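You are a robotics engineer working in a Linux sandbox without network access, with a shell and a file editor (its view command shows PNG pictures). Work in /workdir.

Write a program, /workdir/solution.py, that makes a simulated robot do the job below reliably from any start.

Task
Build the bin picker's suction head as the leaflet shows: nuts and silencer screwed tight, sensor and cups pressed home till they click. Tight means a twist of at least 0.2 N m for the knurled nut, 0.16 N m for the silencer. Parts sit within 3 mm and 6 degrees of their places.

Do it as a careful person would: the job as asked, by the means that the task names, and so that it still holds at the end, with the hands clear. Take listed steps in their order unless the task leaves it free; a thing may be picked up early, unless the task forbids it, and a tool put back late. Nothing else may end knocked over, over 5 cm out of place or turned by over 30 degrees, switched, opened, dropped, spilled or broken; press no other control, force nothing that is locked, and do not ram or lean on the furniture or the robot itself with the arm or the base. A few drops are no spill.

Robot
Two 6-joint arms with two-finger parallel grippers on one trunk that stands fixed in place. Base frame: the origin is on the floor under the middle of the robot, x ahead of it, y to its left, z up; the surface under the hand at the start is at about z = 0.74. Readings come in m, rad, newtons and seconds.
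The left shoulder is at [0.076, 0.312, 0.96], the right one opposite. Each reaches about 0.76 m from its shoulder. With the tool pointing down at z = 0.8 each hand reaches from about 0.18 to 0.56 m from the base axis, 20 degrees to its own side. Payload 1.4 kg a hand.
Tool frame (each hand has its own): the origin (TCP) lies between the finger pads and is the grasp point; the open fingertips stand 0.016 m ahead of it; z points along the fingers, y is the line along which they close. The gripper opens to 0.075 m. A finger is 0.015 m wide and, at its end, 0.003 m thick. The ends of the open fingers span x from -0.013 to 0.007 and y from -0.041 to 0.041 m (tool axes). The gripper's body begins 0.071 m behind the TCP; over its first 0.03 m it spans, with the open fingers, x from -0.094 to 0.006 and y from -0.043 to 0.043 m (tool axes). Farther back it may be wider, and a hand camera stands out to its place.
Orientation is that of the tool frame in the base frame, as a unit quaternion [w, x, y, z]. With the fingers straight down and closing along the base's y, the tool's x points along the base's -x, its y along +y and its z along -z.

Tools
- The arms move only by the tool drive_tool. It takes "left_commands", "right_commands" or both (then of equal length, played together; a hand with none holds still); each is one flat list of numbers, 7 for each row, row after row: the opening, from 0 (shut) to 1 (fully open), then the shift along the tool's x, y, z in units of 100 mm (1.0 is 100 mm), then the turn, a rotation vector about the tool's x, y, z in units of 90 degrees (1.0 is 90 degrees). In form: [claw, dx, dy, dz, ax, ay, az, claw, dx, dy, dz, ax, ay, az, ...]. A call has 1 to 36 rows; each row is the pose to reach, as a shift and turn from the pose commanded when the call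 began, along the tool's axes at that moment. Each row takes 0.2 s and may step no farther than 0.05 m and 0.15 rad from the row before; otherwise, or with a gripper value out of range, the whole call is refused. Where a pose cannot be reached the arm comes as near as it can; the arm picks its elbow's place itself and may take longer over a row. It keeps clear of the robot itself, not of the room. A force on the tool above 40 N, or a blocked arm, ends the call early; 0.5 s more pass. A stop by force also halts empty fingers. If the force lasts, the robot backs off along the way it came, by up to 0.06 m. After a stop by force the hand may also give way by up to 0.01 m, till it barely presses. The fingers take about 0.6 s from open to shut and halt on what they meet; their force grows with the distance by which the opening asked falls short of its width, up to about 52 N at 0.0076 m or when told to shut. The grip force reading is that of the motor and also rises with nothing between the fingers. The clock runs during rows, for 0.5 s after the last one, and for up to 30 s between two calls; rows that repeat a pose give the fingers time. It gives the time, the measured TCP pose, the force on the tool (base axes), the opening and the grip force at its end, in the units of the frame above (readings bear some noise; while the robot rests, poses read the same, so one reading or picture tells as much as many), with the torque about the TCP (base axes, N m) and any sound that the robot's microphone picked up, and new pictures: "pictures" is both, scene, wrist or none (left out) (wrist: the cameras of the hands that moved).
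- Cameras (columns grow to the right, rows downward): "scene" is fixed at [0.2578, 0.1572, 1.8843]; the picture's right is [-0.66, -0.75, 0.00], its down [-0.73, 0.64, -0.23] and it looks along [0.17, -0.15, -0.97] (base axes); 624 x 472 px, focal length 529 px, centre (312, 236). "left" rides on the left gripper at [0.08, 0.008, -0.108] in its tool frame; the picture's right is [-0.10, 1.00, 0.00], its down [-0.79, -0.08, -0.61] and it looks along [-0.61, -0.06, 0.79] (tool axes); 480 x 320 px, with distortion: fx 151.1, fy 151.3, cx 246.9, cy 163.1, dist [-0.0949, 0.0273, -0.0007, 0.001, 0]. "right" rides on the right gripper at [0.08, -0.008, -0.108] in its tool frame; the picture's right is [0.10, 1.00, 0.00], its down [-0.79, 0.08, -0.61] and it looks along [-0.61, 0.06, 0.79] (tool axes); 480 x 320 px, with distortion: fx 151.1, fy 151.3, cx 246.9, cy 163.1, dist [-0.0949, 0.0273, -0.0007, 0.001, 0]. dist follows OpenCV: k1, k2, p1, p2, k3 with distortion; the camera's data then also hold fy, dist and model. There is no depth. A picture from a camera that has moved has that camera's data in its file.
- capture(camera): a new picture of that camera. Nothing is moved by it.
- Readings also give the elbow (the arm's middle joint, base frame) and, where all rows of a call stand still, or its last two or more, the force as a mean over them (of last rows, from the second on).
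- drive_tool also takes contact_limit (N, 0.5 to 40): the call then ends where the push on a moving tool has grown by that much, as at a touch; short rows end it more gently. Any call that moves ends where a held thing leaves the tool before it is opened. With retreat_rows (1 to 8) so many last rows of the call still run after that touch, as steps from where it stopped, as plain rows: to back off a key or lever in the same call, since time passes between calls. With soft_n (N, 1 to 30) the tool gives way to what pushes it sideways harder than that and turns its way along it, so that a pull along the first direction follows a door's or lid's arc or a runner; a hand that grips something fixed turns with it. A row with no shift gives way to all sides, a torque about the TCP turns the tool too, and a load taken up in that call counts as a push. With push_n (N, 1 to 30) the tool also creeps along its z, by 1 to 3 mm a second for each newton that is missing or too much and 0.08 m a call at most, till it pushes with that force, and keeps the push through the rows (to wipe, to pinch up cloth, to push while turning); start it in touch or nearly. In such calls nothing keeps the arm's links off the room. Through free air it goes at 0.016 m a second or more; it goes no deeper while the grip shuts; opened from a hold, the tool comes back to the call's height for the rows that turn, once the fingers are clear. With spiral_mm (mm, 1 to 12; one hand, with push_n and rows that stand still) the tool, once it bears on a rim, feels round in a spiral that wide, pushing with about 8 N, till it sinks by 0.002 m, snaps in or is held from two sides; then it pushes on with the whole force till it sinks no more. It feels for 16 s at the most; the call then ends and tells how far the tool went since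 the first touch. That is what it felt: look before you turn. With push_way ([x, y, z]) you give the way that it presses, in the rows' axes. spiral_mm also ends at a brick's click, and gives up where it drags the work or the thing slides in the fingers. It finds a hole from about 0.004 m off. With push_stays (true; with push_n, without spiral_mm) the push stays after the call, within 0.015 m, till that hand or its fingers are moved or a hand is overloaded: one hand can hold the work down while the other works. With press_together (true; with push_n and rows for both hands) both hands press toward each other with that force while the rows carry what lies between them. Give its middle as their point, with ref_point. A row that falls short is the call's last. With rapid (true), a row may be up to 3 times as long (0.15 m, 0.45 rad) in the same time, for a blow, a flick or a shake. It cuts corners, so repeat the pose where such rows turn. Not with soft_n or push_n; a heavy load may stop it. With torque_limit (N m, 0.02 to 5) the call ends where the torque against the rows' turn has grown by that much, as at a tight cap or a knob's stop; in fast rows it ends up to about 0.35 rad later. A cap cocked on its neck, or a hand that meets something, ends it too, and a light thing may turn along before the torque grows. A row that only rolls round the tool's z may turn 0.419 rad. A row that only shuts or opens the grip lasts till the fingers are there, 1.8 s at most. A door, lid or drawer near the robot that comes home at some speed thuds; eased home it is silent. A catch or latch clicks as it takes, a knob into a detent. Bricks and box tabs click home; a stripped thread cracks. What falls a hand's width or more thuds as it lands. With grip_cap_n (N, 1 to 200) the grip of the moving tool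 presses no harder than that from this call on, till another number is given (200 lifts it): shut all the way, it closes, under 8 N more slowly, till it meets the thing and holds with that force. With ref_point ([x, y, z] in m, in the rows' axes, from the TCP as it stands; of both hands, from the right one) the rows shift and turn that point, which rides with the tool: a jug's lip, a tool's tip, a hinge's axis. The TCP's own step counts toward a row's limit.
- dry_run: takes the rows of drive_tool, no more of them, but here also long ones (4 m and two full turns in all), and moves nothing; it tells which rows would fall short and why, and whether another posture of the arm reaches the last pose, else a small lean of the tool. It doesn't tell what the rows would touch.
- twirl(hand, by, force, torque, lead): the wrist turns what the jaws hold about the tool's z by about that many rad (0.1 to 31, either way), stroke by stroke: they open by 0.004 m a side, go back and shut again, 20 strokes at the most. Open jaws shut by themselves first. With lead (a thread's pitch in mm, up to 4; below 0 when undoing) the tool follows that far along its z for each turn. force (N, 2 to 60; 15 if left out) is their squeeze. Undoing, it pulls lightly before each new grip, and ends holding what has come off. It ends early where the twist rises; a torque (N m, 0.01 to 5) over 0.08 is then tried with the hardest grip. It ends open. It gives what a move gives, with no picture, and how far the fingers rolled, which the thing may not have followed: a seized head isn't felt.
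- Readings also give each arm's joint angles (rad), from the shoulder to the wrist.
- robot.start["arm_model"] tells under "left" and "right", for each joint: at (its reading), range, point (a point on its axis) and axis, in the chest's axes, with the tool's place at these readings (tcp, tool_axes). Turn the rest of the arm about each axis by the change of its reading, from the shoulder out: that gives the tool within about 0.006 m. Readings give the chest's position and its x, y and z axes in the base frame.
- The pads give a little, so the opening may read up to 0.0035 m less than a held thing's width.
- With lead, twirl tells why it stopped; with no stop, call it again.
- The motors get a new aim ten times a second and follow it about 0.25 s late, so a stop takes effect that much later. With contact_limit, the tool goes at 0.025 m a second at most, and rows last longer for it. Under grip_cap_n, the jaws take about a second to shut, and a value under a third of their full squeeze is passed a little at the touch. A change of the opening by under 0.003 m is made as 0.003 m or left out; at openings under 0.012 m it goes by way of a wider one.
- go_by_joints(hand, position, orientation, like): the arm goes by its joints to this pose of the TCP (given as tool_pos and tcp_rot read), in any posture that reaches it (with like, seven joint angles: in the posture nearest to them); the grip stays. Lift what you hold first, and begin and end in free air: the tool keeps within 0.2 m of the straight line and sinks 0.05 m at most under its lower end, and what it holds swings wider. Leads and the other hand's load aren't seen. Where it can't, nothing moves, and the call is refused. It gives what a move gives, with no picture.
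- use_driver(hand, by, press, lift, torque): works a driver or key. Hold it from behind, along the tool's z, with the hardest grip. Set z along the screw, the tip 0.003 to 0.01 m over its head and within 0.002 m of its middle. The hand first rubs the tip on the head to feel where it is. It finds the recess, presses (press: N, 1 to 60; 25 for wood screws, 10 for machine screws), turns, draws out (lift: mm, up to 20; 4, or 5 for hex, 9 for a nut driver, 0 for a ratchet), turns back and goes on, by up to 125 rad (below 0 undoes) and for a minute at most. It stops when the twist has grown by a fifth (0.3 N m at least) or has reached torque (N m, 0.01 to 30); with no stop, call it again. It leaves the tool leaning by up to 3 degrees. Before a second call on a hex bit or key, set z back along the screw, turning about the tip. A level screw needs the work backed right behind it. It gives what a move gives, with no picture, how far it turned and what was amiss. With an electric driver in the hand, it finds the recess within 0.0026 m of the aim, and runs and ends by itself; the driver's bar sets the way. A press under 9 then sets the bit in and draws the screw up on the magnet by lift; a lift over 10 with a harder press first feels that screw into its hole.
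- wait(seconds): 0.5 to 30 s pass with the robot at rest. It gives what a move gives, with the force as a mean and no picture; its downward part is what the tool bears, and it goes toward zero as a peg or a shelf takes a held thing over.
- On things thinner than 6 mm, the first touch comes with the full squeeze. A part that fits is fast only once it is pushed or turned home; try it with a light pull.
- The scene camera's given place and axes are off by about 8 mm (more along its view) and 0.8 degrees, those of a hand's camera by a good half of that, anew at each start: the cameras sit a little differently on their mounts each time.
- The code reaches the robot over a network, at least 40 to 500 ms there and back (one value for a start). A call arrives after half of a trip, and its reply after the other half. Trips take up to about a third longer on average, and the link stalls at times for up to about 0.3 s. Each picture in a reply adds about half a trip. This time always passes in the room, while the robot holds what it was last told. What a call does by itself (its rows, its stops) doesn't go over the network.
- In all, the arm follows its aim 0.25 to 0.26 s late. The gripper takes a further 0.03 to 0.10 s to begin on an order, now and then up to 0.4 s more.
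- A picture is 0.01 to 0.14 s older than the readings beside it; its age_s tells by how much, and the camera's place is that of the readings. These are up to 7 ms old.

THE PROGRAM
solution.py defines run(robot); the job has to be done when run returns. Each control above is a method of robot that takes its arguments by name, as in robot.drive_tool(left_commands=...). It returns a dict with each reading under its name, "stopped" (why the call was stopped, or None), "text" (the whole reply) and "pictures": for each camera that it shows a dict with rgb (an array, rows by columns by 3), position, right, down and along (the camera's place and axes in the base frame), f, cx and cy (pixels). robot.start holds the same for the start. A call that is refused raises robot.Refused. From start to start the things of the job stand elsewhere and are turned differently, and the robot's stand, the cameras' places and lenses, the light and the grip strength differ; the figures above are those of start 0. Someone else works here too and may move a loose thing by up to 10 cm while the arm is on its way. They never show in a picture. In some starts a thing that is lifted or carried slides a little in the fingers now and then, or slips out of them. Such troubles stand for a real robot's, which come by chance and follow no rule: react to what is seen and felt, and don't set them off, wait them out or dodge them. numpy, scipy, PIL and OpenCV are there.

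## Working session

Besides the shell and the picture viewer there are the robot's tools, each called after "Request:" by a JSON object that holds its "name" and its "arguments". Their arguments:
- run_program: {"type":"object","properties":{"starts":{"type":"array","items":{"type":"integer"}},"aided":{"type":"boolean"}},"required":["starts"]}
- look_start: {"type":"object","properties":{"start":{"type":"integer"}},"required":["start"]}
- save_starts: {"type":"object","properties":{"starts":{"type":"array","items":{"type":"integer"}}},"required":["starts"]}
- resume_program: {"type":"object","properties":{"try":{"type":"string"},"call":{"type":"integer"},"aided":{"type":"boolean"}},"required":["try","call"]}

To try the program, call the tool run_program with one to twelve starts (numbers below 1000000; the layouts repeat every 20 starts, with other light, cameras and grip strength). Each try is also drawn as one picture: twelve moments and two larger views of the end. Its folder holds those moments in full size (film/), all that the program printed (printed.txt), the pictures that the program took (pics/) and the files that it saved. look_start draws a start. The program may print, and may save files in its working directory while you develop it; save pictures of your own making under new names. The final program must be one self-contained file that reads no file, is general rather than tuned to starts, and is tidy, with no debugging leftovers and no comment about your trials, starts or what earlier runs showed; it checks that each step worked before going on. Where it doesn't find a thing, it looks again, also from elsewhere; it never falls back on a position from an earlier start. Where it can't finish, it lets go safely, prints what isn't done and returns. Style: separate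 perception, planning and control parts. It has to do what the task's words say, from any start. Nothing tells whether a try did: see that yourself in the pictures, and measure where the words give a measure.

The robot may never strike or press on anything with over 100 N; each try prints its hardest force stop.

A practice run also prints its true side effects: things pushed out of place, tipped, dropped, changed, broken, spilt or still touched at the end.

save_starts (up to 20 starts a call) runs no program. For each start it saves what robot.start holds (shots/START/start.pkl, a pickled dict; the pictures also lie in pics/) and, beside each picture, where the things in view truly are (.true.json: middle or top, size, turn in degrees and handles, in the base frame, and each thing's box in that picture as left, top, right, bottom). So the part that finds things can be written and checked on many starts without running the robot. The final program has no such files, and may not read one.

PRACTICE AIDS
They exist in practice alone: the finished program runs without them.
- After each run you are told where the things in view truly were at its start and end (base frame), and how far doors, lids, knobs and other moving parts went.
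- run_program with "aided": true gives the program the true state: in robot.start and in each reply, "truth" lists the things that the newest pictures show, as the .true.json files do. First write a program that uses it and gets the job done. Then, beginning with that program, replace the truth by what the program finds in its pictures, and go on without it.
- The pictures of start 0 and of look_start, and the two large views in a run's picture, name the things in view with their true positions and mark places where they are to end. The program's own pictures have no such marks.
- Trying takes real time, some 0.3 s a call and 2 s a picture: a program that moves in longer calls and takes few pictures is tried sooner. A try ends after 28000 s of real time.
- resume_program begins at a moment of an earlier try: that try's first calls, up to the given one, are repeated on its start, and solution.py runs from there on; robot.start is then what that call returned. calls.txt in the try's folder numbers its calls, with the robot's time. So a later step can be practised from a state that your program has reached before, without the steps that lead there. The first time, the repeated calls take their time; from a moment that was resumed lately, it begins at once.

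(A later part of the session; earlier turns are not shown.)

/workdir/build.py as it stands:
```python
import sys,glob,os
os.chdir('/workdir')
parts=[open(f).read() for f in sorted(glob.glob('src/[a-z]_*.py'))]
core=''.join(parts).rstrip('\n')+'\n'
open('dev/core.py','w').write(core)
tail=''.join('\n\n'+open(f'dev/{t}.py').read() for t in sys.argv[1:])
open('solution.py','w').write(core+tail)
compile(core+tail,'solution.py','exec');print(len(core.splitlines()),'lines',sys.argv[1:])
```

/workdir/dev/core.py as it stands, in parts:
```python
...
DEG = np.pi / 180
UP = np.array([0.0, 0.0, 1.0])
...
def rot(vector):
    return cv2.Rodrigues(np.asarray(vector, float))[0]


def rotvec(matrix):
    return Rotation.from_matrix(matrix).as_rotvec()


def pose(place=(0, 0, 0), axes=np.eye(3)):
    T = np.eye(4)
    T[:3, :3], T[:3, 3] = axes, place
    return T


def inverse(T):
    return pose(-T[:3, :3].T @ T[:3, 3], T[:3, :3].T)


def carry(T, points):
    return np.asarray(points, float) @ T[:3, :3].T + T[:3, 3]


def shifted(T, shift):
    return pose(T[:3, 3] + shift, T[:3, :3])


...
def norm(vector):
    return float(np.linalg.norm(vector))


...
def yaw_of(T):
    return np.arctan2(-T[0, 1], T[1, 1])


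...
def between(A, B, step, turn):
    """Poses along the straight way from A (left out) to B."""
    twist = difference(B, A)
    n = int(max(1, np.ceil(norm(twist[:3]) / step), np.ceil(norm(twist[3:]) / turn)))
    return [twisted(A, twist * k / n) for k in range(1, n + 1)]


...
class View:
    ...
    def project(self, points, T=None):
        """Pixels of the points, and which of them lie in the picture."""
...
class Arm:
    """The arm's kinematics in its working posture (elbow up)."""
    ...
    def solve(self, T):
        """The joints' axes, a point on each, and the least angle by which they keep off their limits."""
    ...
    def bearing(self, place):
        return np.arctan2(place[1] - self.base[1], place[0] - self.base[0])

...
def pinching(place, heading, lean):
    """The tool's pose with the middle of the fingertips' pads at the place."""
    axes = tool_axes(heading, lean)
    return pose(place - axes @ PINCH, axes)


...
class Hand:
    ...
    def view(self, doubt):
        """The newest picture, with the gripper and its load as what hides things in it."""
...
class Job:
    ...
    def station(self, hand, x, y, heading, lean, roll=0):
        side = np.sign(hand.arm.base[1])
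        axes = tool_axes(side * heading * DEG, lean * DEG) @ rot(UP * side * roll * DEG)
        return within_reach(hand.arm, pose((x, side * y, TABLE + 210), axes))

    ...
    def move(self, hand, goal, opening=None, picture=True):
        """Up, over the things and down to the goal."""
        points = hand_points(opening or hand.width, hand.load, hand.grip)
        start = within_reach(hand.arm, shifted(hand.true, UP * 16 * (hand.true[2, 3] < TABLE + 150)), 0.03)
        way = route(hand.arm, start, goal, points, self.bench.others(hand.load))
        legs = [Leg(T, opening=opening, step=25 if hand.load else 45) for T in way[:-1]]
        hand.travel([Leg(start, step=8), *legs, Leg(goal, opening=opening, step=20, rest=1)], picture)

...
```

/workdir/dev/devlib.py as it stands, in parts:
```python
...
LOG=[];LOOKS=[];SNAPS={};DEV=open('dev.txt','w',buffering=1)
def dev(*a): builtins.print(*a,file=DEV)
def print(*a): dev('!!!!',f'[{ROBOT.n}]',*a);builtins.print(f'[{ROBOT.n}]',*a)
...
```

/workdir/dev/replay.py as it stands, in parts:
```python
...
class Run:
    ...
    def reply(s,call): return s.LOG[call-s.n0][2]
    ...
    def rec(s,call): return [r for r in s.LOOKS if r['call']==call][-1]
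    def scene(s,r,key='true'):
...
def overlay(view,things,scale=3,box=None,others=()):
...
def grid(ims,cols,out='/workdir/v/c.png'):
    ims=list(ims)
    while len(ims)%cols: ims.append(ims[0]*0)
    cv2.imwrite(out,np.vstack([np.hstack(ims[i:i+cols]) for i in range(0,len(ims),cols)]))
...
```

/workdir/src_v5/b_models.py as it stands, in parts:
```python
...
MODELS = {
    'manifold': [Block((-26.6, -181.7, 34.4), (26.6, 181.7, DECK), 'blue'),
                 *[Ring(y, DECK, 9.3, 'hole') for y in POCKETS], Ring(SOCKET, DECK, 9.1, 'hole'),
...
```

Request:
{"name": "run_program", "arguments": {"starts": [160,141,142,143,147,148,149,150], "aided": true}}

```text
start 160: the program ran to its end; ended at 471 s after 132 calls; force stops 0; side effects: none; picture: runs/049_start160/film.png
truly, at the start (base frame, m): filter cartridge middle [0.476, -0.18, 0.757], turned -90.0 degrees; filter cartridge middle [0.476, -0.264, 0.757], turned -90.0 degrees; filter cartridge middle [0.476, -0.306, 0.757], turned -90.0 degrees; filter cartridge middle [0.476, -0.39, 0.757], turned -90.0 degrees; ejector nozzle middle [0.476, -0.222, 0.764], turned -90.0 degrees; gasket middle [0.581, -0.305, 0.756], turned -90.0 degrees; cup plate middle [0.581, 0.405, 0.769], turned -90.0 degrees; knurled nut middle [0.474, 0.149, 0.748], turned -90.0 degrees; knurled nut middle [0.425, 0.202, 0.748], turned -63.0 degrees; silencer middle [0.431, -0.02, 0.758], turned -59.0 degrees; proximity sensor middle [0.476, -0.348, 0.766], turned -90.0 degrees; large suction cup middle [0.476, 0.478, 0.763], turned -90.0 degrees; small suction cup middle [0.476, 0.416, 0.763], turned -90.0 degrees; small suction cup middle [0.476, 0.292, 0.763], turned -90.0 degrees; large suction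 cup middle [0.476, 0.354, 0.763], turned -90.0 degrees
truly, at the end (base frame, m): filter cartridge middle [0.476, -0.18, 0.757], turned -90.0 degrees; filter cartridge middle [0.476, -0.264, 0.757], turned -90.0 degrees; filter cartridge middle [0.476, -0.306, 0.757], turned -90.0 degrees; filter cartridge middle [0.476, -0.39, 0.757], turned -90.0 degrees; ejector nozzle middle [0.476, -0.222, 0.764], turned -90.0 degrees; gasket middle [0.581, -0.305, 0.756], turned -90.0 degrees; cup plate middle [0.581, 0.405, 0.769], turned -90.0 degrees; knurled nut middle [0.346, 0.173, 0.748], turned -55.0 degrees; knurled nut middle [0.349, -0.077, 0.748], turned -112.0 degrees; silencer middle [0.431, -0.02, 0.758], turned -59.0 degrees; proximity sensor middle [0.476, -0.348, 0.766], turned -90.0 degrees; large suction cup middle [0.476, 0.478, 0.763], turned -90.0 degrees; small suction cup middle [0.476, 0.416, 0.763], turned -90.0 degrees; small suction cup middle [0.476, 0.292, 0.763], turned -90.0 degrees; large suction cup middle [0.476, 0.354, 0.763], turned -90.0 degrees
[14] lies [([300, 202, 748], 0), ([425, 202, 748], 0)]
[14] found nut mid=[302.5 206.1 747.6] tilt=0 yaw=0
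[19] UP [([300, 202, 748], 0), ([425, 202, 748], 0)]
[25] lies [([300, 202, 748], 0), ([318, 231, 754], 90)]
[25] found nut mid=[321.7 234.6 753.9] tilt=91 yaw=-17
[46] UP [([300, 202, 748], 0), ([348, 149, 748], 0)]
[52] lies [([300, 202, 748], 0), ([353, 162, 754], 90)]
[52] found nut mid=[355.7 164.3 753.8] tilt=90 yaw=-67
[65] UP [([300, 202, 748], 0), ([349, -77, 748], 0)]
[71] lies [([279, 227, 754], 90), ([349, -77, 748], 0)]
[71] found nut mid=[280.9 232.0 753.9] tilt=89 yaw=-63
[93] again the nut is not where it was
[94] found nut mid=[341.6 130.4 753.9] tilt=89 yaw=44
[95] again the nut rests otherwise than it seemed
[95] found nut mid=[343.2 131.3 753.9] tilt=92 yaw=-133
[103] again the right arm was stopped: stopped in row 8 (right hand): the held thing left the tool; the commanded pose is now the measured one
[106] found nut mid=[464.1 253.2 753.8] tilt=91 yaw=-24
[115] again the nut rests otherwise than it seemed
[116] found nut mid=[400.1 249.4 753.8] tilt=89 yaw=43
[117] again the nut rests otherwise than it seemed
[117] found nut mid=[402.1 250.9 753.8] tilt=89 yaw=-140
[131] UP [([346, 173, 748], 0), ([349, -77, 748], 0)]

start 141: the program ran to its end; ended at 229 s after 56 calls; force stops 0; side effects: none; picture: runs/049_start141/film.png
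truly, at the start (base frame, m): filter cartridge middle [0.476, -0.18, 0.757], turned -90.0 degrees; filter cartridge middle [0.476, -0.264, 0.757], turned -90.0 degrees; filter cartridge middle [0.476, -0.306, 0.757], turned -90.0 degrees; filter cartridge middle [0.476, -0.39, 0.757], turned -90.0 degrees; ejector nozzle middle [0.476, -0.222, 0.764], turned -90.0 degrees; gasket middle [0.581, -0.305, 0.756], turned -90.0 degrees; cup plate middle [0.581, 0.405, 0.769], turned -90.0 degrees; knurled nut middle [0.405, 0.077, 0.748], turned -57.0 degrees; knurled nut middle [0.473, 0.224, 0.748], turned -53.0 degrees; silencer middle [0.372, -0.047, 0.758], turned -90.0 degrees; proximity sensor middle [0.476, -0.348, 0.766], turned -90.0 degrees; large suction cup middle [0.476, 0.478, 0.763], turned -90.0 degrees; small suction cup middle [0.476, 0.416, 0.763], turned -90.0 degrees; small suction cup middle [0.476, 0.292, 0.763], turned -90.0 degrees; large suction cup middle [0.476, 0.354, 0.763], turned -90.0 degrees
truly, at the end (base frame, m): filter cartridge middle [0.476, -0.18, 0.757], turned -90.0 degrees; filter cartridge middle [0.476, -0.264, 0.757], turned -90.0 degrees; filter cartridge middle [0.476, -0.306, 0.757], turned -90.0 degrees; filter cartridge middle [0.476, -0.39, 0.757], turned -90.0 degrees; ejector nozzle middle [0.476, -0.222, 0.764], turned -90.0 degrees; gasket middle [0.581, -0.305, 0.756], turned -90.0 degrees; cup plate middle [0.581, 0.405, 0.769], turned -90.0 degrees; knurled nut middle [0.245, 0.185, 0.748], turned -59.0 degrees; knurled nut middle [0.337, 0.244, 0.748], turned -152.0 degrees; silencer middle [0.372, -0.047, 0.758], turned -90.0 degrees; proximity sensor middle [0.476, -0.348, 0.766], turned -90.0 degrees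; large suction cup middle [0.476, 0.478, 0.763], turned -90.0 degrees; small suction cup middle [0.476, 0.416, 0.763], turned -90.0 degrees; small suction cup middle [0.476, 0.292, 0.763], turned -90.0 degrees; large suction cup middle [0.476, 0.354, 0.763], turned -90.0 degrees
[15] again the left arm was stopped: out of reach
[32] found nut mid=[248.6 181.9 747.6] tilt=0 yaw=0
[38] UP [([245, 185, 748], 0), ([473, 224, 748], 0)]
[45] lies [([245, 185, 748], 0), ([337, 244, 748], 180)]
[45] found nut mid=[340.2 240.9 747.6] tilt=0 yaw=0
[48] UP [([245, 185, 748], 0), ([337, 244, 748], 180)]
[49] drop failed the nut rests otherwise than it seemed
[53] drop failed the nut is not between the jaws

start 142: the program ran to its end; ended at 190 s after 43 calls; force stops 0; side effects: none; picture: runs/049_start142/film.png
truly, at the start (base frame, m): filter cartridge middle [0.476, -0.18, 0.757], turned -90.0 degrees; filter cartridge middle [0.476, -0.264, 0.757], turned -90.0 degrees; filter cartridge middle [0.476, -0.306, 0.757], turned -90.0 degrees; filter cartridge middle [0.476, -0.39, 0.757], turned -90.0 degrees; ejector nozzle middle [0.476, -0.222, 0.764], turned -90.0 degrees; gasket middle [0.581, -0.305, 0.756], turned -90.0 degrees; cup plate middle [0.581, 0.405, 0.769], turned -90.0 degrees; knurled nut middle [0.438, 0.041, 0.748], turned -125.0 degrees; knurled nut middle [0.501, 0.127, 0.748], turned -125.0 degrees; silencer middle [0.492, -0.056, 0.758], turned -105.0 degrees; proximity sensor middle [0.476, -0.348, 0.766], turned -90.0 degrees; large suction cup middle [0.476, 0.478, 0.763], turned -90.0 degrees; small suction cup middle [0.476, 0.416, 0.763], turned -90.0 degrees; small suction cup middle [0.476, 0.292, 0.763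], turned -90.0 degrees; large suction cup middle [0.476, 0.354, 0.763], turned -90.0 degrees
truly, at the end (base frame, m): filter cartridge middle [0.476, -0.18, 0.757], turned -90.0 degrees; filter cartridge middle [0.476, -0.264, 0.757], turned -90.0 degrees; filter cartridge middle [0.476, -0.306, 0.757], turned -90.0 degrees; filter cartridge middle [0.476, -0.39, 0.757], turned -90.0 degrees; ejector nozzle middle [0.476, -0.222, 0.764], turned -90.0 degrees; gasket middle [0.581, -0.305, 0.756], turned -90.0 degrees; cup plate middle [0.581, 0.405, 0.769], turned -90.0 degrees; knurled nut middle [0.334, 0.112, 0.748], turned -139.0 degrees; knurled nut middle [0.305, 0.253, 0.754], turned -36.0 degrees; silencer middle [0.492, -0.056, 0.758], turned -105.0 degrees; proximity sensor middle [0.476, -0.348, 0.766], turned -90.0 degrees; large suction cup middle [0.476, 0.478, 0.763], turned -90.0 degrees; small suction cup middle [0.476, 0.416, 0.763], turned -90.0 degrees; small suction cup middle [0.476, 0.292, 0.763], turned -90.0 degrees; large suction cup middle [0.476, 0.354, 0.763], turned -90.0 degrees
[14] lies [([334, 112, 748], 0), ([501, 127, 748], 0)]
[14] found nut mid=[334.0 108.7 747.6] tilt=0 yaw=0
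[17] UP [([334, 112, 748], 0), ([501, 127, 748], 0)]
[23] lies [([334, 112, 748], 0), ([305, 253, 754], 90)]
[23] found nut mid=[734.2 -170.6 753.7] tilt=90 yaw=-106
[23] again the nut is out of reach
[26] found nut mid=[601.8 -40.8 755.7] tilt=117 yaw=-88
[26] again the nut is out of reach
[29] found nut mid=[568.5 588.7 747.6] tilt=0 yaw=0
[31] again the nut is not where it was
[38] found nut mid=[520.7 128.6 759.2] tilt=101 yaw=177
[39] again the nut rests otherwise than it seemed
[39] found nut mid=[562.1 126.8 752.6] tilt=0 yaw=0
[39] again the nut is out of reach
[41] found nut mid=[521.3 128.4 757.7] tilt=101 yaw=177
[42] again the nut rests otherwise than it seemed

start 143: the program ran to its end; ended at 351 s after 98 calls; force stops 0; side effects: none; picture: runs/049_start143/film.png
truly, at the start (base frame, m): filter cartridge middle [0.476, -0.18, 0.757], turned -90.0 degrees; filter cartridge middle [0.476, -0.264, 0.757], turned -90.0 degrees; filter cartridge middle [0.476, -0.306, 0.757], turned -90.0 degrees; filter cartridge middle [0.476, -0.39, 0.757], turned -90.0 degrees; ejector nozzle middle [0.476, -0.222, 0.764], turned -90.0 degrees; gasket middle [0.581, -0.305, 0.756], turned -90.0 degrees; cup plate middle [0.581, 0.405, 0.769], turned -90.0 degrees; knurled nut middle [0.497, 0.025, 0.748], turned -95.0 degrees; knurled nut middle [0.429, 0.217, 0.748], turned -124.0 degrees; silencer middle [0.499, -0.111, 0.758], turned -87.0 degrees; proximity sensor middle [0.476, -0.348, 0.766], turned -90.0 degrees; large suction cup middle [0.476, 0.478, 0.763], turned -90.0 degrees; small suction cup middle [0.476, 0.416, 0.763], turned -90.0 degrees; small suction cup middle [0.476, 0.292, 0.763], turned -90.0 degrees; large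 suction cup middle [0.476, 0.354, 0.763], turned -90.0 degrees
truly, at the end (base frame, m): filter cartridge middle [0.476, -0.18, 0.757], turned -90.0 degrees; filter cartridge middle [0.476, -0.264, 0.757], turned -90.0 degrees; filter cartridge middle [0.476, -0.306, 0.757], turned -90.0 degrees; filter cartridge middle [0.476, -0.39, 0.757], turned -90.0 degrees; ejector nozzle middle [0.476, -0.222, 0.764], turned -90.0 degrees; gasket middle [0.581, -0.305, 0.756], turned -90.0 degrees; cup plate middle [0.581, 0.405, 0.769], turned -90.0 degrees; knurled nut middle [0.258, 0.158, 0.748], turned -61.0 degrees; knurled nut middle [0.276, 0.042, 0.748], turned 57.0 degrees; silencer middle [0.499, -0.111, 0.758], turned -87.0 degrees; proximity sensor middle [0.476, -0.348, 0.766], turned -90.0 degrees; large suction cup middle [0.476, 0.478, 0.763], turned -90.0 degrees; small suction cup middle [0.476, 0.416, 0.763], turned -90.0 degrees; small suction cup middle [0.476, 0.292, 0.763], turned -90.0 degrees; large suction cup middle [0.476, 0.354, 0.763], turned -90.0 degrees
[16] lies [([414, 42, 748], 0), ([429, 217, 748], 0)]
[16] found nut mid=[414.3 43.5 747.6] tilt=0 yaw=0
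[19] UP [([414, 42, 748], 0), ([429, 217, 748], 0)]
[25] lies [([258, 158, 748], 0), ([429, 217, 748], 0)]
[25] found nut mid=[258.1 160.1 747.6] tilt=0 yaw=0
[30] UP [([258, 158, 748], 0), ([429, 217, 748], 0)]
[38] again the left arm was stopped: out of reach
[55] found nut mid=[276.2 252.7 753.8] tilt=90 yaw=-12
[67] again the nut rests otherwise than it seemed
[67] found nut mid=[336.7 223.8 753.8] tilt=91 yaw=146
[69] again the nut rests otherwise than it seemed
[69] found nut mid=[335.4 224.8 753.8] tilt=89 yaw=-71
[86] UP [([258, 158, 748], 0), ([352, -52, 748], 0)]
[93] lies [([258, 158, 748], 0), ([276, 42, 748], 0)]
[93] found nut mid=[275.2 43.4 747.6] tilt=0 yaw=0
[97] UP [([258, 158, 748], 0), ([276, 42, 748], 0)]

start 147: the program ran to its end; ended at 265 s after 69 calls; force stops 0; side effects: none; picture: runs/049_start147/film.png
truly, at the start (base frame, m): filter cartridge middle [0.476, -0.18, 0.757], turned -90.0 degrees; filter cartridge middle [0.476, -0.264, 0.757], turned -90.0 degrees; filter cartridge middle [0.476, -0.306, 0.757], turned -90.0 degrees; filter cartridge middle [0.476, -0.39, 0.757], turned -90.0 degrees; ejector nozzle middle [0.476, -0.222, 0.764], turned -90.0 degrees; gasket middle [0.581, -0.305, 0.756], turned -90.0 degrees; cup plate middle [0.581, 0.405, 0.769], turned -90.0 degrees; knurled nut middle [0.461, 0.092, 0.748], turned -106.0 degrees; knurled nut middle [0.526, 0.187, 0.748], turned -82.0 degrees; silencer middle [0.428, -0.113, 0.758], turned -94.0 degrees; proximity sensor middle [0.476, -0.348, 0.766], turned -90.0 degrees; large suction cup middle [0.476, 0.478, 0.763], turned -90.0 degrees; small suction cup middle [0.476, 0.416, 0.763], turned -90.0 degrees; small suction cup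 middle [0.476, 0.292, 0.763], turned -90.0 degrees; large suction cup middle [0.476, 0.354, 0.763], turned -90.0 degrees
truly, at the end (base frame, m): filter cartridge middle [0.476, -0.18, 0.757], turned -90.0 degrees; filter cartridge middle [0.476, -0.264, 0.757], turned -90.0 degrees; filter cartridge middle [0.476, -0.306, 0.757], turned -90.0 degrees; filter cartridge middle [0.476, -0.39, 0.757], turned -90.0 degrees; ejector nozzle middle [0.476, -0.222, 0.764], turned -90.0 degrees; gasket middle [0.581, -0.305, 0.756], turned -90.0 degrees; cup plate middle [0.581, 0.405, 0.769], turned -90.0 degrees; knurled nut middle [0.238, 0.145, 0.748], turned -166.0 degrees; knurled nut middle [0.526, 0.187, 0.748], turned -82.0 degrees; silencer middle [0.428, -0.113, 0.758], turned -94.0 degrees; proximity sensor middle [0.476, -0.348, 0.766], turned -90.0 degrees; large suction cup middle [0.476, 0.478, 0.763], turned -90.0 degrees; small suction cup middle [0.476, 0.416, 0.763], turned -90.0 degrees; small suction cup middle [0.476, 0.292, 0.763], turned -90.0 degrees; large suction cup middle [0.476, 0.354, 0.763], turned -90.0 degrees
[15] lies [([386, 57, 748], 180), ([526, 187, 748], 0)]
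[15] found nut mid=[385.8 56.6 747.6] tilt=0 yaw=0
[16] again the nut rests otherwise than it seemed
[16] found nut mid=[387.1 54.7 747.7] tilt=180 yaw=-30
[36] UP [([352, 52, 748], 0), ([526, 187, 748], 0)]
[42] lies [([238, 145, 748], 180), ([526, 187, 748], 0)]
[42] found nut mid=[237.4 143.0 747.6] tilt=0 yaw=0
[44] again the nut is not where it was
[46] again the left arm was stopped: out of reach
[63] found nut mid=[239.8 144.6 747.6] tilt=0 yaw=0
[65] again the nut rests otherwise than it seemed
[65] found nut mid=[240.3 148.5 748.1] tilt=178 yaw=142
[66] again the right arm was stopped: out of reach
[66] found nut mid=[240.3 148.5 748.1] tilt=178 yaw=142
[67] again the right arm was stopped: out of reach
[67] found nut mid=[240.3 148.5 748.1] tilt=178 yaw=142
[68] again the right arm was stopped: out of reach

start 148: the program ran to its end; ended at 243 s after 54 calls; force stops 0; side effects: none; picture: runs/049_start148/film.png
truly, at the start (base frame, m): filter cartridge middle [0.476, -0.18, 0.757], turned -90.0 degrees; filter cartridge middle [0.476, -0.264, 0.757], turned -90.0 degrees; filter cartridge middle [0.476, -0.306, 0.757], turned -90.0 degrees; filter cartridge middle [0.476, -0.39, 0.757], turned -90.0 degrees; ejector nozzle middle [0.476, -0.222, 0.764], turned -90.0 degrees; gasket middle [0.585, -0.306, 0.756], turned -90.0 degrees; cup plate middle [0.581, 0.405, 0.769], turned -90.0 degrees; knurled nut middle [0.395, 0.089, 0.748], turned -62.0 degrees; knurled nut middle [0.477, 0.095, 0.748], turned -121.0 degrees; silencer middle [0.419, -0.017, 0.758], turned -109.0 degrees; proximity sensor middle [0.476, -0.348, 0.766], turned -90.0 degrees; large suction cup middle [0.476, 0.478, 0.763], turned -90.0 degrees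; small suction cup middle [0.476, 0.416, 0.763], turned -90.0 degrees; small suction cup middle [0.476, 0.292, 0.763], turned -90.0 degrees; large suction cup middle [0.476, 0.354, 0.763], turned -90.0 degrees
truly, at the end (base frame, m): filter cartridge middle [0.476, -0.18, 0.757], turned -90.0 degrees; filter cartridge middle [0.476, -0.264, 0.757], turned -90.0 degrees; filter cartridge middle [0.476, -0.306, 0.757], turned -90.0 degrees; filter cartridge middle [0.476, -0.39, 0.757], turned -90.0 degrees; ejector nozzle middle [0.476, -0.222, 0.764], turned -90.0 degrees; gasket middle [0.585, -0.306, 0.756], turned -90.0 degrees; cup plate middle [0.581, 0.405, 0.769], turned -90.0 degrees; knurled nut middle [0.254, 0.182, 0.748], turned 165.0 degrees; knurled nut middle [0.279, 0.186, 0.751], turned -117.0 degrees; silencer middle [0.419, -0.017, 0.758], turned -109.0 degrees; proximity sensor middle [0.476, -0.348, 0.766], turned -90.0 degrees; large suction cup middle [0.476, 0.478, 0.763], turned -90.0 degrees; small suction cup middle [0.476, 0.416, 0.763], turned -90.0 degrees; small suction cup middle [0.476, 0.292, 0.763], turned -90.0 degrees; large suction cup middle [0.476, 0.354, 0.763], turned -90.0 degrees
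[15] lies [([254, 182, 748], 180), ([477, 95, 748], 0)]
[15] found nut mid=[254.1 182.0 747.6] tilt=0 yaw=0
[22] UP [([254, 182, 748], 180), ([477, 95, 748], 0)]
[35] lies [([254, 182, 748], 180), ([279, 186, 751], 24)]
[35] found nut mid=[474.1 -162.2 761.6] tilt=64 yaw=-92
[37] again the nut is not where it was
[40] found nut mid=[490.7 258.9 755.1] tilt=104 yaw=-136
[42] again the nut is not where it was
[46] found nut mid=[282.2 182.1 747.6] tilt=0 yaw=0
[48] again the left arm was stopped: out of reach
[48] found nut mid=[283.1 182.8 747.6] tilt=0 yaw=0
[50] again the left arm was stopped: out of reach
[50] found nut mid=[281.8 184.2 747.6] tilt=0 yaw=0
[52] again the left arm was stopped: out of reach
[52] found nut mid=[281.1 184.7 747.6] tilt=0 yaw=0
[53] again the nut rests otherwise than it seemed

start 149: the program ran to its end; ended at 258 s after 71 calls; force stops 0; side effects: none; picture: runs/049_start149/film.png
truly, at the start (base frame, m): filter cartridge middle [0.476, -0.18, 0.757], turned -90.0 degrees; filter cartridge middle [0.476, -0.264, 0.757], turned -90.0 degrees; filter cartridge middle [0.476, -0.306, 0.757], turned -90.0 degrees; filter cartridge middle [0.476, -0.39, 0.757], turned -90.0 degrees; ejector nozzle middle [0.476, -0.222, 0.764], turned -90.0 degrees; gasket middle [0.581, -0.305, 0.756], turned -90.0 degrees; cup plate middle [0.581, 0.405, 0.769], turned -90.0 degrees; knurled nut middle [0.493, 0.021, 0.748], turned -53.0 degrees; knurled nut middle [0.51, 0.213, 0.748], turned -99.0 degrees; silencer middle [0.383, -0.015, 0.758], turned -112.0 degrees; proximity sensor middle [0.476, -0.348, 0.766], turned -90.0 degrees; large suction cup middle [0.476, 0.478, 0.763], turned -90.0 degrees; small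 suction cup middle [0.476, 0.416, 0.763], turned -90.0 degrees; small suction cup middle [0.476, 0.292, 0.763], turned -90.0 degrees; large suction cup middle [0.476, 0.354, 0.763], turned -90.0 degrees
truly, at the end (base frame, m): filter cartridge middle [0.476, -0.18, 0.757], turned -90.0 degrees; filter cartridge middle [0.476, -0.264, 0.757], turned -90.0 degrees; filter cartridge middle [0.476, -0.306, 0.757], turned -90.0 degrees; filter cartridge middle [0.476, -0.39, 0.757], turned -90.0 degrees; ejector nozzle middle [0.476, -0.222, 0.764], turned -90.0 degrees; gasket middle [0.581, -0.305, 0.756], turned -90.0 degrees; cup plate middle [0.581, 0.405, 0.769], turned -90.0 degrees; knurled nut middle [0.251, 0.158, 0.748], turned -49.0 degrees; knurled nut middle [0.253, 0.249, 0.748], turned -15.0 degrees; silencer middle [0.383, -0.015, 0.758], turned -112.0 degrees; proximity sensor middle [0.476, -0.348, 0.766], turned -90.0 degrees; large suction cup middle [0.476, 0.478, 0.763], turned -90.0 degrees; small suction cup middle [0.476, 0.416, 0.763], turned -90.0 degrees; small suction cup middle [0.476, 0.292, 0.763], turned -90.0 degrees; large suction cup middle [0.476, 0.354, 0.763], turned -90.0 degrees
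[16] lies [([312, 113, 748], 0), ([510, 213, 748], 0)]
[16] found nut mid=[310.6 113.4 747.6] tilt=0 yaw=0
[20] UP [([312, 113, 748], 0), ([510, 213, 748], 0)]
[26] lies [([251, 158, 748], 0), ([510, 213, 748], 0)]
[26] found nut mid=[248.7 157.6 747.6] tilt=0 yaw=0
[32] UP [([251, 158, 748], 0), ([510, 213, 748], 0)]
[39] lies [([251, 158, 748], 0), ([367, 227, 748], 0)]
[39] found nut mid=[365.0 227.7 747.6] tilt=0 yaw=0
[42] UP [([251, 158, 748], 0), ([367, 227, 748], 0)]
[48] again the left arm was stopped: out of reach
[65] found nut mid=[250.7 248.1 747.6] tilt=0 yaw=0
[70] UP [([251, 158, 748], 0), ([253, 249, 748], 0)]

start 150: the program ran to its end; ended at 125 s after 34 calls; force stops 0; side effects: none; picture: runs/049_start150/film.png
truly, at the start (base frame, m): filter cartridge middle [0.476, -0.18, 0.757], turned -90.0 degrees; filter cartridge middle [0.476, -0.264, 0.757], turned -90.0 degrees; filter cartridge middle [0.476, -0.306, 0.757], turned -90.0 degrees; filter cartridge middle [0.476, -0.39, 0.757], turned -90.0 degrees; ejector nozzle middle [0.476, -0.222, 0.764], turned -90.0 degrees; gasket middle [0.581, -0.305, 0.756], turned -90.0 degrees; cup plate middle [0.581, 0.405, 0.769], turned -90.0 degrees; knurled nut middle [0.41, 0.049, 0.748], turned -74.0 degrees; knurled nut middle [0.492, 0.157, 0.748], turned -123.0 degrees; silencer middle [0.478, -0.027, 0.758], turned -58.0 degrees; proximity sensor middle [0.476, -0.348, 0.766], turned -90.0 degrees; large suction cup middle [0.476, 0.478, 0.763], turned -90.0 degrees; small suction cup middle [0.476, 0.416, 0.763], turned -90.0 degrees; small suction cup middle [0.476, 0.292, 0.763], turned -90.0 degrees; large suction cup middle [0.476, 0.354, 0.763], turned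 -90.0 degrees
truly, at the end (base frame, m): filter cartridge middle [0.476, -0.18, 0.757], turned -90.0 degrees; filter cartridge middle [0.476, -0.264, 0.757], turned -90.0 degrees; filter cartridge middle [0.476, -0.306, 0.757], turned -90.0 degrees; filter cartridge middle [0.476, -0.39, 0.757], turned -90.0 degrees; ejector nozzle middle [0.476, -0.222, 0.764], turned -90.0 degrees; gasket middle [0.581, -0.305, 0.756], turned -90.0 degrees; cup plate middle [0.581, 0.405, 0.769], turned -90.0 degrees; knurled nut middle [0.358, 0.025, 0.748], turned -41.0 degrees; knurled nut middle [0.28, 0.19, 0.748], turned -20.0 degrees; silencer middle [0.478, -0.027, 0.758], turned -58.0 degrees; proximity sensor middle [0.476, -0.348, 0.766], turned -90.0 degrees; large suction cup middle [0.476, 0.478, 0.763], turned -90.0 degrees; small suction cup middle [0.476, 0.416, 0.763], turned -90.0 degrees; small suction cup middle [0.476, 0.292, 0.763], turned -90.0 degrees; large suction cup middle [0.476, 0.354, 0.763], turned -90.0 degrees
[14] lies [([389, 66, 748], 0), ([492, 157, 748], 0)]
[14] found nut mid=[390.1 64.2 747.6] tilt=0 yaw=0
[15] again the nut is not where it was
[16] found nut mid=[358.9 24.0 747.6] tilt=0 yaw=0
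[20] UP [([358, 25, 748], 0), ([492, 157, 748], 0)]
[26] lies [([358, 25, 748], 0), ([280, 190, 748], 180)]
[26] found nut mid=[281.8 190.5 747.6] tilt=0 yaw=0
[27] again the nut rests otherwise than it seemed
[27] found nut mid=[283.1 188.5 747.8] tilt=179 yaw=-155
[29] again the right arm was stopped: out of reach
[29] found nut mid=[283.1 188.5 747.8] tilt=179 yaw=-155
[30] again the right arm was stopped: out of reach
[30] found nut mid=[283.1 188.5 747.8] tilt=179 yaw=-155
[31] again the right arm was stopped: out of reach
[31] found nut mid=[283.1 188.5 747.8] tilt=179 yaw=-155
[32] again the right arm was stopped: out of reach
[32] found nut mid=[283.1 188.5 747.8] tilt=179 yaw=-155
[33] again the right arm was stopped: out of reach
```

```bash
cd /workdir/dev; cat > u12.py <<'E'
from replay import *
import glob
# collect all looks with a loose nut and the truth
S=[]
for d in sorted(glob.glob('/workdir/runs/049_start*'))+['/workdir/runs/048_start160','/workdir/runs/044_start120']:
    R=Run(d);seen=set()
    for r in R.LOOKS:
        if 'after' not in r or r['call'] in seen or (r['call'],r['side']) not in R.files or r['load'] is not None: continue
        seen.add(r['call']);tr=R.reply(r['call']).get('truth') or []
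        M=[T for k,T,f in r['things'] if k=='manifold'][0];Y=pose(np.array([565.5,49.5,740]))
        loose=[r['things'][i][0] for i in r['loose']]
        for t in tr:
            if t['name']=='knurled nut' and t['centre'][2]<0.77:
                c=carry(M@inverse(Y),np.array(t['centre'])*1e3)
                S.append(dict(d=d,call=r['call'],c=c,tilt=t['tilt'],yaw=t['yaw'],loose=[r['after'][i][:3,3] for i in r['loose'] if r['things'][i][0]=='nut'],hand=r['true'][:3,3],width=r['width'],side=r['side']))
pickle.dump(S,open('/tmp/nuts.pkl','wb'));print(len(S))
close=[s for s in S if s['loose'] and norm((s['loose'][0]-s['c'])[:2])<20 and s['hand'][2]>775]
for lo,hi in((0,10),(80,100),(170,181)): print(lo,sum(lo<=s['tilt']<hi for s in close),sum(lo<=s['tilt']<hi for s in S))
ims=[];Rs={}
for s in [s for s in close if s['tilt']>170][:16]+[s for s in close if s['tilt']<5][::9][:8]:
    R=Rs.setdefault(s['d'],None) or Run(s['d']);Rs[s['d']]=R
    b,h,l=R.scene(R.rec(s['call']));v=h.view((0,)*6)
    p=v.project(s['c'][None])[0][0];u,w=480-p[0],320-p[1];box=(int(u-22),int(w-22),int(u-22)+44,int(w-22)+44)
    im=overlay(v,[],6,box)
    if im.shape[:2]==(264,264): cv2.putText(im,f"{s['d'][-3:]}@{s['call']} {s['tilt']}",(3,14),0,0.5,(0,255,255),1);ims.append(im)
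grid(ims,6)
E
OMP_NUM_THREADS=1 python3 u12.py; sed -n 1,120p ../src/b_models.py
```

```text
806
0 48 619
80 25 105
170 14 64
# ======================================================================================
# Shapes of the things. A shape has bounding planes (if it is solid) and yields edges as seen
# from an eye: points, their tangents, outward directions, a tint and whether each one shows.
# A tint is the mix of red, green and blue that is higher inside the edge than outside it.
# ======================================================================================

TINTS = dict(blue=(-1, 0, 1), red=(1, -1.4, 0), white=(0, 0, 1), green=(-1, 0.5, -0.2), yellow=(0, 1, -1),
             amber=(0.25, 0.4, -1), dark=(-1, 0, 0), brass=(0.4, -0.2, -1), hole=(-0.3, -0.5, -0.7),
             bright=(0.3, 0.4, 0.4), grey=(-1, 0, 1), rim=(1, -0.4, 0), pale=(0, 1, 0), steel=(-1.5, 0, 2.5))


def circle(n):
    angle = (np.arange(n) + 0.5) * 2 * np.pi / n
    outward = np.c_[np.cos(angle), np.sin(angle), np.zeros(n)]
    return outward, np.cross(UP, outward)


def segment(a, b, outward, tint, n, shows=True):
    way = b - a
    return (a + np.outer((np.arange(n) + 0.5) / n, way), np.tile(way / norm(way), (n, 1)),
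            np.tile(outward, (n, 1)), tint, np.full(n, shows))


class Block:
    def __init__(self, low, high, tint=None, crease=None, foot=True):
        self.low, self.high = np.array(low, float), np.array(high, float)
        self.tint, self.crease, self.foot = tint, crease, foot
        self.planes = np.r_[np.c_[np.eye(3), -self.high], np.c_[-np.eye(3), self.low]]
        self.top = self.high[2]

    def edges(self, eye):
        found, axes = [], np.eye(3)
        for a in range(3 if self.tint else 0):
            b, c = (a + 1) % 3, (a + 2) % 3
            length = self.high[a] - self.low[a]
            for sb, sc in ((-1, -1), (-1, 1), (1, -1), (1, 1)):
                start = self.low.copy()
                start[b] = self.high[b] if sb > 0 else self.low[b]
                start[c] = self.high[c] if sc > 0 else self.low[c]
                faces = int((eye[b] - start[b]) * sb > 0) + int((eye[c] - start[c]) * sc > 0)
                upper = a != 2 and start[2] == self.top
                outward, n = sb * axes[b] + sc * axes[c], int(np.clip(length / 6, 2, 44))
                if faces == 1 and (upper or self.foot):
                    found.append(segment(start, start + length * axes[a], outward, self.tint, n))
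                elif faces == 2 and upper and self.crease:
                    found.append(segment(start, start + length * axes[a], outward * [1, 1, -1], self.crease, n))
        return found


class Round:
    """An upright cylinder or cone."""

    def __init__(self, y, z0, z1, r0, r1=None, tint=None, foot=False, cap=True, n=20):
        self.centre = np.array([0.0, y, 0.0])
        self.z0, self.top, self.r0, self.r1 = z0, z1, r0, r0 if r1 is None else r1
        self.tint, self.foot, self.cap = tint, foot, cap
        self.slope = (self.r0 - self.r1) / (z1 - z0)
        self.outward, self.tangent = circle(n)
        around = circle(16)[0][:, :2]
        sides = np.c_[around, np.full(16, self.slope), -around[:, 1] * y - 0.99 * r0 - self.slope * z0]
        self.planes = np.r_[sides / np.hypot(1, self.slope), [[0, 0, 1, -z1], [0, 0, -1, z0]]]

    def edges(self, eye):
        if not self.tint:
            return []
        eye, found = eye - self.centre, []
        for z, r, up, wanted in ((self.top, self.r1, 1, self.cap), (self.z0, self.r0, -1, self.foot)):
            if wanted:
                rim = self.outward * r + UP * z
                facing = ((eye - rim) * (self.outward + self.slope * UP)).sum(1) > 0
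                found.append((rim + self.centre, self.tangent, self.outward + up * UP, self.tint,
                              facing != ((eye[2] - z) * up > 0)))
        graze = (self.r0 - self.slope * (eye[2] - self.z0)) / max(np.hypot(eye[0], eye[1]), 1e-6)
        for side in (-1, 1) if abs(graze) < 1 else ():
            angle = np.arctan2(eye[1], eye[0]) + side * np.arccos(graze)
            out = np.array([np.cos(angle), np.sin(angle), 0])
            found.append(segment(self.centre + out * self.r0 + UP * self.z0, self.centre + out * self.r1 + UP * self.top,
                                 out, self.tint, int(np.clip((self.top - self.z0) / 2.5, 2, 8))))
        return found


class Ring:
    """A level circle on a face that looks up or down (tint inside, or outside if inward), or round a wall
    (tint away from wall's sign)."""
    planes = None

    def __init__(self, y, z, r, tint, inward=False, wall=0, face=1, n=20):
        self.outward, self.tangent = circle(n)
        self.points = self.outward * r + [0, y, z]
        self.tint, self.inward, self.wall, self.face = tint, inward, wall, face

    def edges(self, eye):
        sight = eye - self.points
        if self.wall:
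            facing = (sight * self.outward).sum(1) > 0.25 * np.linalg.norm(sight[:, :2], axis=1)
            return [(self.points, self.tangent, np.tile(UP * self.wall, (len(sight), 1)), self.tint, facing)]
        return [(self.points, self.tangent, -self.outward if self.inward else self.outward, self.tint,
                 sight[:, 2] * self.face > 0)]


class Line:
    planes = None

    def __init__(self, a, b, outward, tint, n):
        self.edge = segment(np.array(a, float), np.array(b, float), outward, tint, n)

    def edges(self, eye):
        return [self.edge]


class Hull:
    def __init__(self, points):
        self.planes = np.unique(np.round(ConvexHull(np.array(points, float)).equations, 6), axis=0)

    def edges(self, eye):
        return []


# Every model has its origin at the middle of its foot and its long side along y.
DECK = 64.0
```

View /workdir/v/c.png

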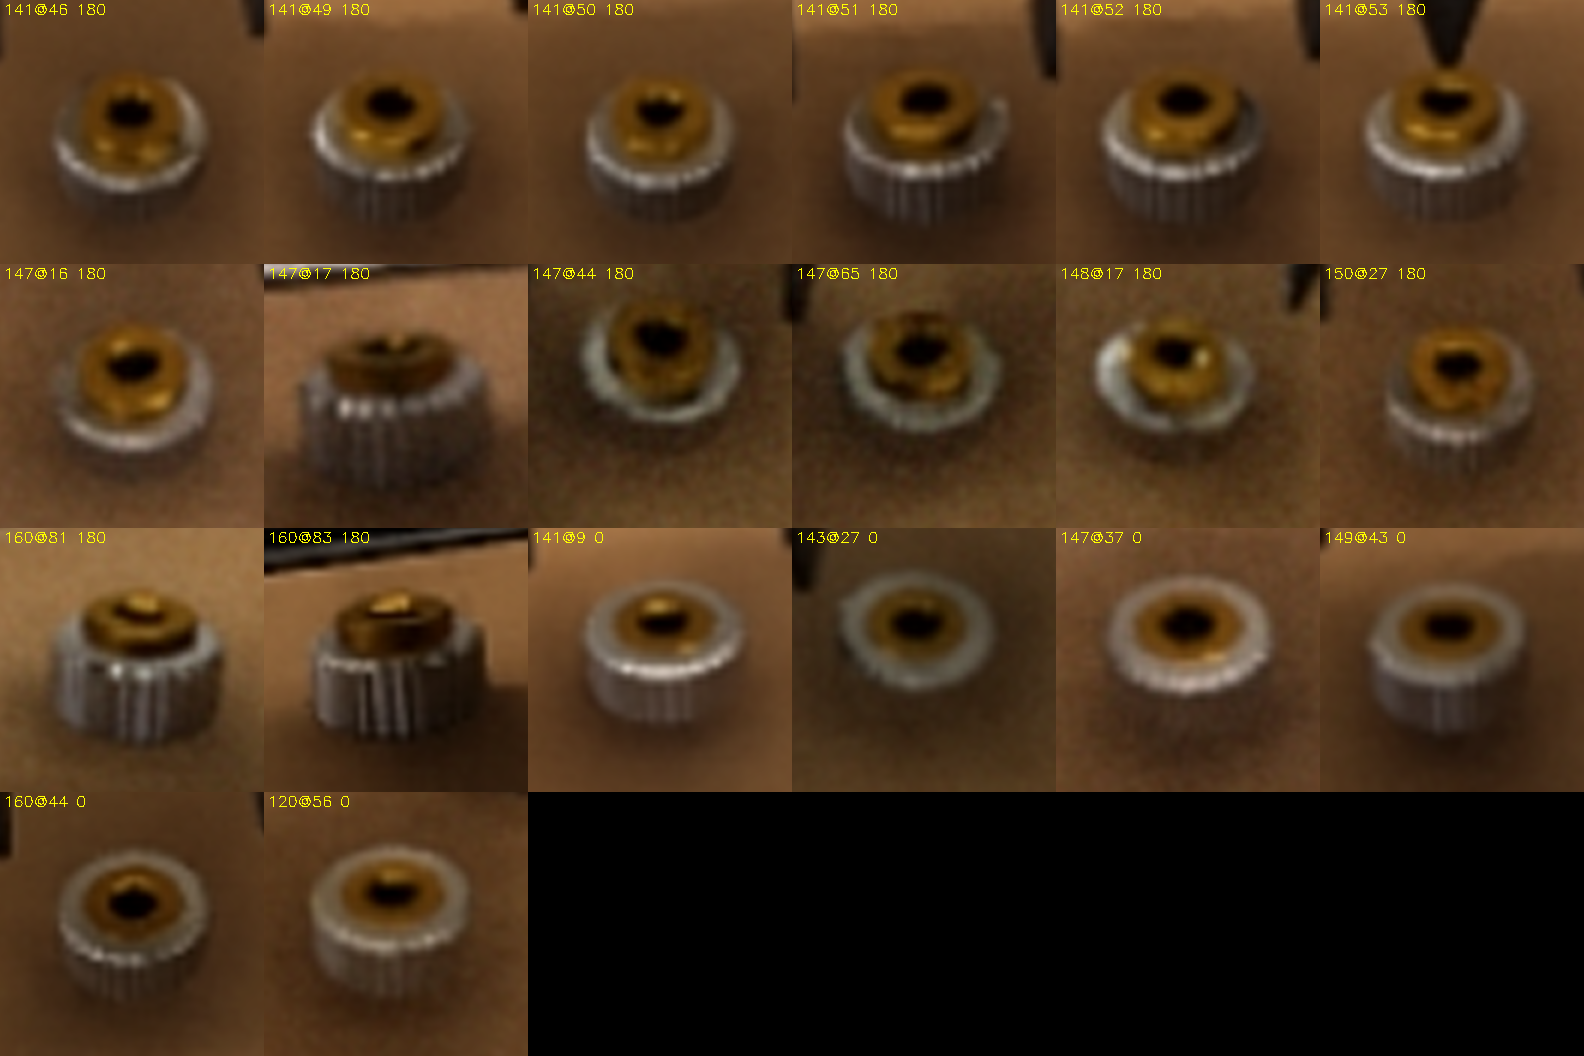

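```bash
cd /workdir/dev; cat > u13.py <<'E'
from replay import *
import glob
for d in sorted(glob.glob('/workdir/runs/049_start*')):
    R=Run(d);arms={s:Arm(R.LOG[0][2],s) for s in('left','right')}
    for n,(name,kw,r,_) in enumerate(R.LOG):
        if 'out of reach' in r.get('text',''):
            s='left' if 'left_commands' in kw else 'right';w,x,y,z=r[s+'_tcp_rot'];T=pose(np.array(r[s+'_tool_pos'])*1e3,Rotation.from_quat([x,y,z,w]).as_matrix())
            t=[l for l in r['text'].splitlines() if 'reach' in l][0]
            print(d[-3:],n,s[0],len(kw[s+'_commands'])//7,T[:3,3].round(),'h',round(yaw_of(T)/DEG),'ln',round(np.arcsin(T[:3,2]@rot(UP*yaw_of(T))[:,0])/DEG),'wr',carry(T,Arm.WRIST_IN_TOOL).round(),'m %.2f'%arms[s].solve(T)[2],'q',np.round(r[s+'_joint angles'],2).tolist(),t[:230])
print(R.LOG[0][2]['arm_model']['left']['range'])
E
python3 u13.py
```

```text
141 15 l 13 [230.0 183.0 909.0] h -38 ln 24 wr [200.0 190.0 1078.0] m 0.46 q [0.66, -0.47, 0.0, 2.48, 0.71, 1.64, -0.03] left hand out of reach, approached as far as the arm can: row 11 (row 11: the arm would meet the robot's body; short by 0.013 m and 0.0 rad)
143 38 l 13 [251.0 258.0 909.0] h -13 ln 19 wr [238.0 260.0 1080.0] m 0.50 q [0.22, -0.43, 0.0, 2.44, 0.8, 1.57, -0.01] left hand out of reach, approached as far as the arm can: row 11 (row 11: the arm would meet the robot's body; short by 0.029 m and 0.017 rad)
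147 46 l 14 [204.0 165.0 917.0] h -44 ln 22 wr [192.0 185.0 1088.0] m 0.50 q [0.72, -0.48, 0.0, 2.44, 0.79, 1.52, -0.03] left hand out of reach, approached as far as the arm can: row 13 (row 13: the arm would meet the robot's body; short by 0.006 m and 0.0 rad)
147 66 r 18 [244.0 129.0 804.0] h 39 ln 24 wr [209.0 127.0 972.0] m 0.96 q [1.23, 0.76, 0.0, 1.49, 0.58, 1.88, 0.48] right hand out of reach, approached as far as the arm can: row 10 (row 10: the arm would meet the robot's body; short by 0.004 m and 0.157 rad)
147 67 r 15 [239.0 133.0 817.0] h 26 ln 30 wr [189.0 132.0 981.0] m 0.92 q [1.28, 0.74, 0.0, 1.49, 0.61, 2.03, 0.71] right hand out of reach, approached as far as the arm can: row 7 (row 7: the arm would meet the robot's body; short by 0.002 m and 0.122 rad)
147 68 r 14 [238.0 135.0 831.0] h 14 ln 36 wr [172.0 139.0 990.0] m 0.81 q [1.32, 0.75, 0.0, 1.43, 0.72, 2.17, 0.96] right hand out of reach, approached as far as the arm can: row 7 (row 7: the arm would meet the robot's body; short by 0.001 m and 0.105 rad)
148 48 l 7 [280.0 180.0 778.0] h -21 ln 17 wr [274.0 182.0 950.0] m 0.40 q [0.5, 0.18, 0.0, 2.54, 0.13, 1.61, 0.13] left hand out of reach, approached as far as the arm can: row 4 (row 4: the arm would meet the robot's body; short by 0.004 m and 0.0 rad)
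148 50 l 6 [279.0 181.0 778.0] h -21 ln 17 wr [274.0 183.0 950.0] m 0.40 q [0.5, 0.18, 0.0, 2.54, 0.13, 1.61, 0.13] left hand out of reach, approached as far as the arm can: row 4 (row 4: the arm would meet the robot's body; short by 0.009 m and 0.0 rad)
148 52 l 7 [277.0 182.0 780.0] h -21 ln 17 wr [271.0 184.0 952.0] m 0.39 q [0.5, 0.16, 0.0, 2.55, 0.14, 1.61, 0.13] left hand out of reach, approached as far as the arm can: row 4 (row 4: the arm would meet the robot's body; short by 0.005 m and 0.0 rad)
149 48 l 11 [254.0 255.0 910.0] h -13 ln 21 wr [236.0 261.0 1081.0] m 0.49 q [0.22, -0.44, 0.0, 2.45, 0.77, 1.56, -0.01] left hand out of reach, approached as far as the arm can: row 9 (row 9: the arm would meet the robot's body; short by 0.031 m and 0.035 rad)
150 29 r 28 [279.0 180.0 858.0] h -3 ln 47 wr [187.0 181.0 1003.0] m 0.60 q [1.31, 0.93, 0.0, 1.06, 0.91, 2.37, 1.26] right hand out of reach, approached as far as the arm can: row 24 (row 24: the arm would meet the robot's body; short by 0.019 m and 0.0 rad)
150 30 r 11 [287.0 184.0 857.0] h -3 ln 47 wr [194.0 187.0 1002.0] m 0.49 q [1.3, 0.97, 0.0, 0.98, 0.95, 2.37, 1.25] right hand out of reach, approached as far as the arm can: row 6 (row 6: the arm would meet the robot's body; short by 0.004 m and 0.0 rad)
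150 31 r 11 [281.0 184.0 857.0] h -2 ln 47 wr [189.0 186.0 1002.0] m 0.52 q [1.31, 0.96, 0.0, 1.0, 0.94, 2.37, 1.26] right hand out of reach, approached as far as the arm can: row 6 (row 6: the arm would meet the robot's body; short by 0.004 m and 0.0 rad)
150 32 r 11 [282.0 190.0 858.0] h -3 ln 47 wr [189.0 191.0 1003.0] m 0.46 q [1.31, 0.98, 0.0, 0.96, 0.96, 2.37, 1.26] right hand out of reach, approached as far as the arm can: row 7 (row 7: the arm would meet the robot's body; short by 0.02 m and 0.0 rad)
150 33 r 11 [281.0 181.0 858.0] h -2 ln 47 wr [188.0 183.0 1003.0] m 0.58 q [1.31, 0.94, 0.0, 1.04, 0.91, 2.37, 1.26] right hand out of reach, approached as far as the arm can: row 7 (row 7: the arm would meet the robot's body; short by 0.023 m and 0.0 rad)
[[-2.58309, 3.01942], [-1.53589, 2.05949], [0.0, 0.0], [0.03491, 3.05433], [-1.53589, 1.53589], [0.03491, 3.10669], [-2.05949, 2.05949]]
```

```bash
cd /workdir; cat > dev/x23.py <<'E'
def exp(robot):
    job=Job(robot);hand=job.hands[0];out=[];rng=np.random.default_rng(0)
    for h in job.hands: job.move(h,job.station(h,340,420,10,15),Hand.FULL,picture=False)
    for k in range(420):
        y=rng.uniform(-200,520);z=rng.choice([755,785,830,900]);lean=rng.uniform(-10,50)*DEG
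        heading=hand.arm.bearing(np.array([300,y]))+rng.uniform(-80,80)*DEG
        Ts=[pinching(np.array([x,y,z]),heading,lean) for x in range(420,179,-10)]
        ms=[hand.arm.solve(T)[2] for T in Ts]
        Ts=[T for T,m in zip(Ts,ms) if m>0.05]
        if len(Ts)<5: continue
        pre=between(hand.aim,shifted(Ts[0],UP*(950-z)),100,0.4)[-9:];rows=[]
        for T in pre+Ts:
            step=inverse(hand.aim)@T;rows+=[0.6,*(step[:3,3]/100),*(rotvec(step[:3,:3])/(90*DEG))]
        try: r=robot.dry_run(left_commands=[float(x) for x in rows])
        except robot.Refused as e: dev('ref',e);continue
        out.append((len(pre),Ts,r['text']))
        if k<6: dev(r['text'])
    pickle.dump((out,robot.start['arm_model'],robot.start['chest position']),open('reach.pkl','wb'))
E
python3 build.py devlib x23
```

```text
1918 lines ['devlib', 'x23']
```

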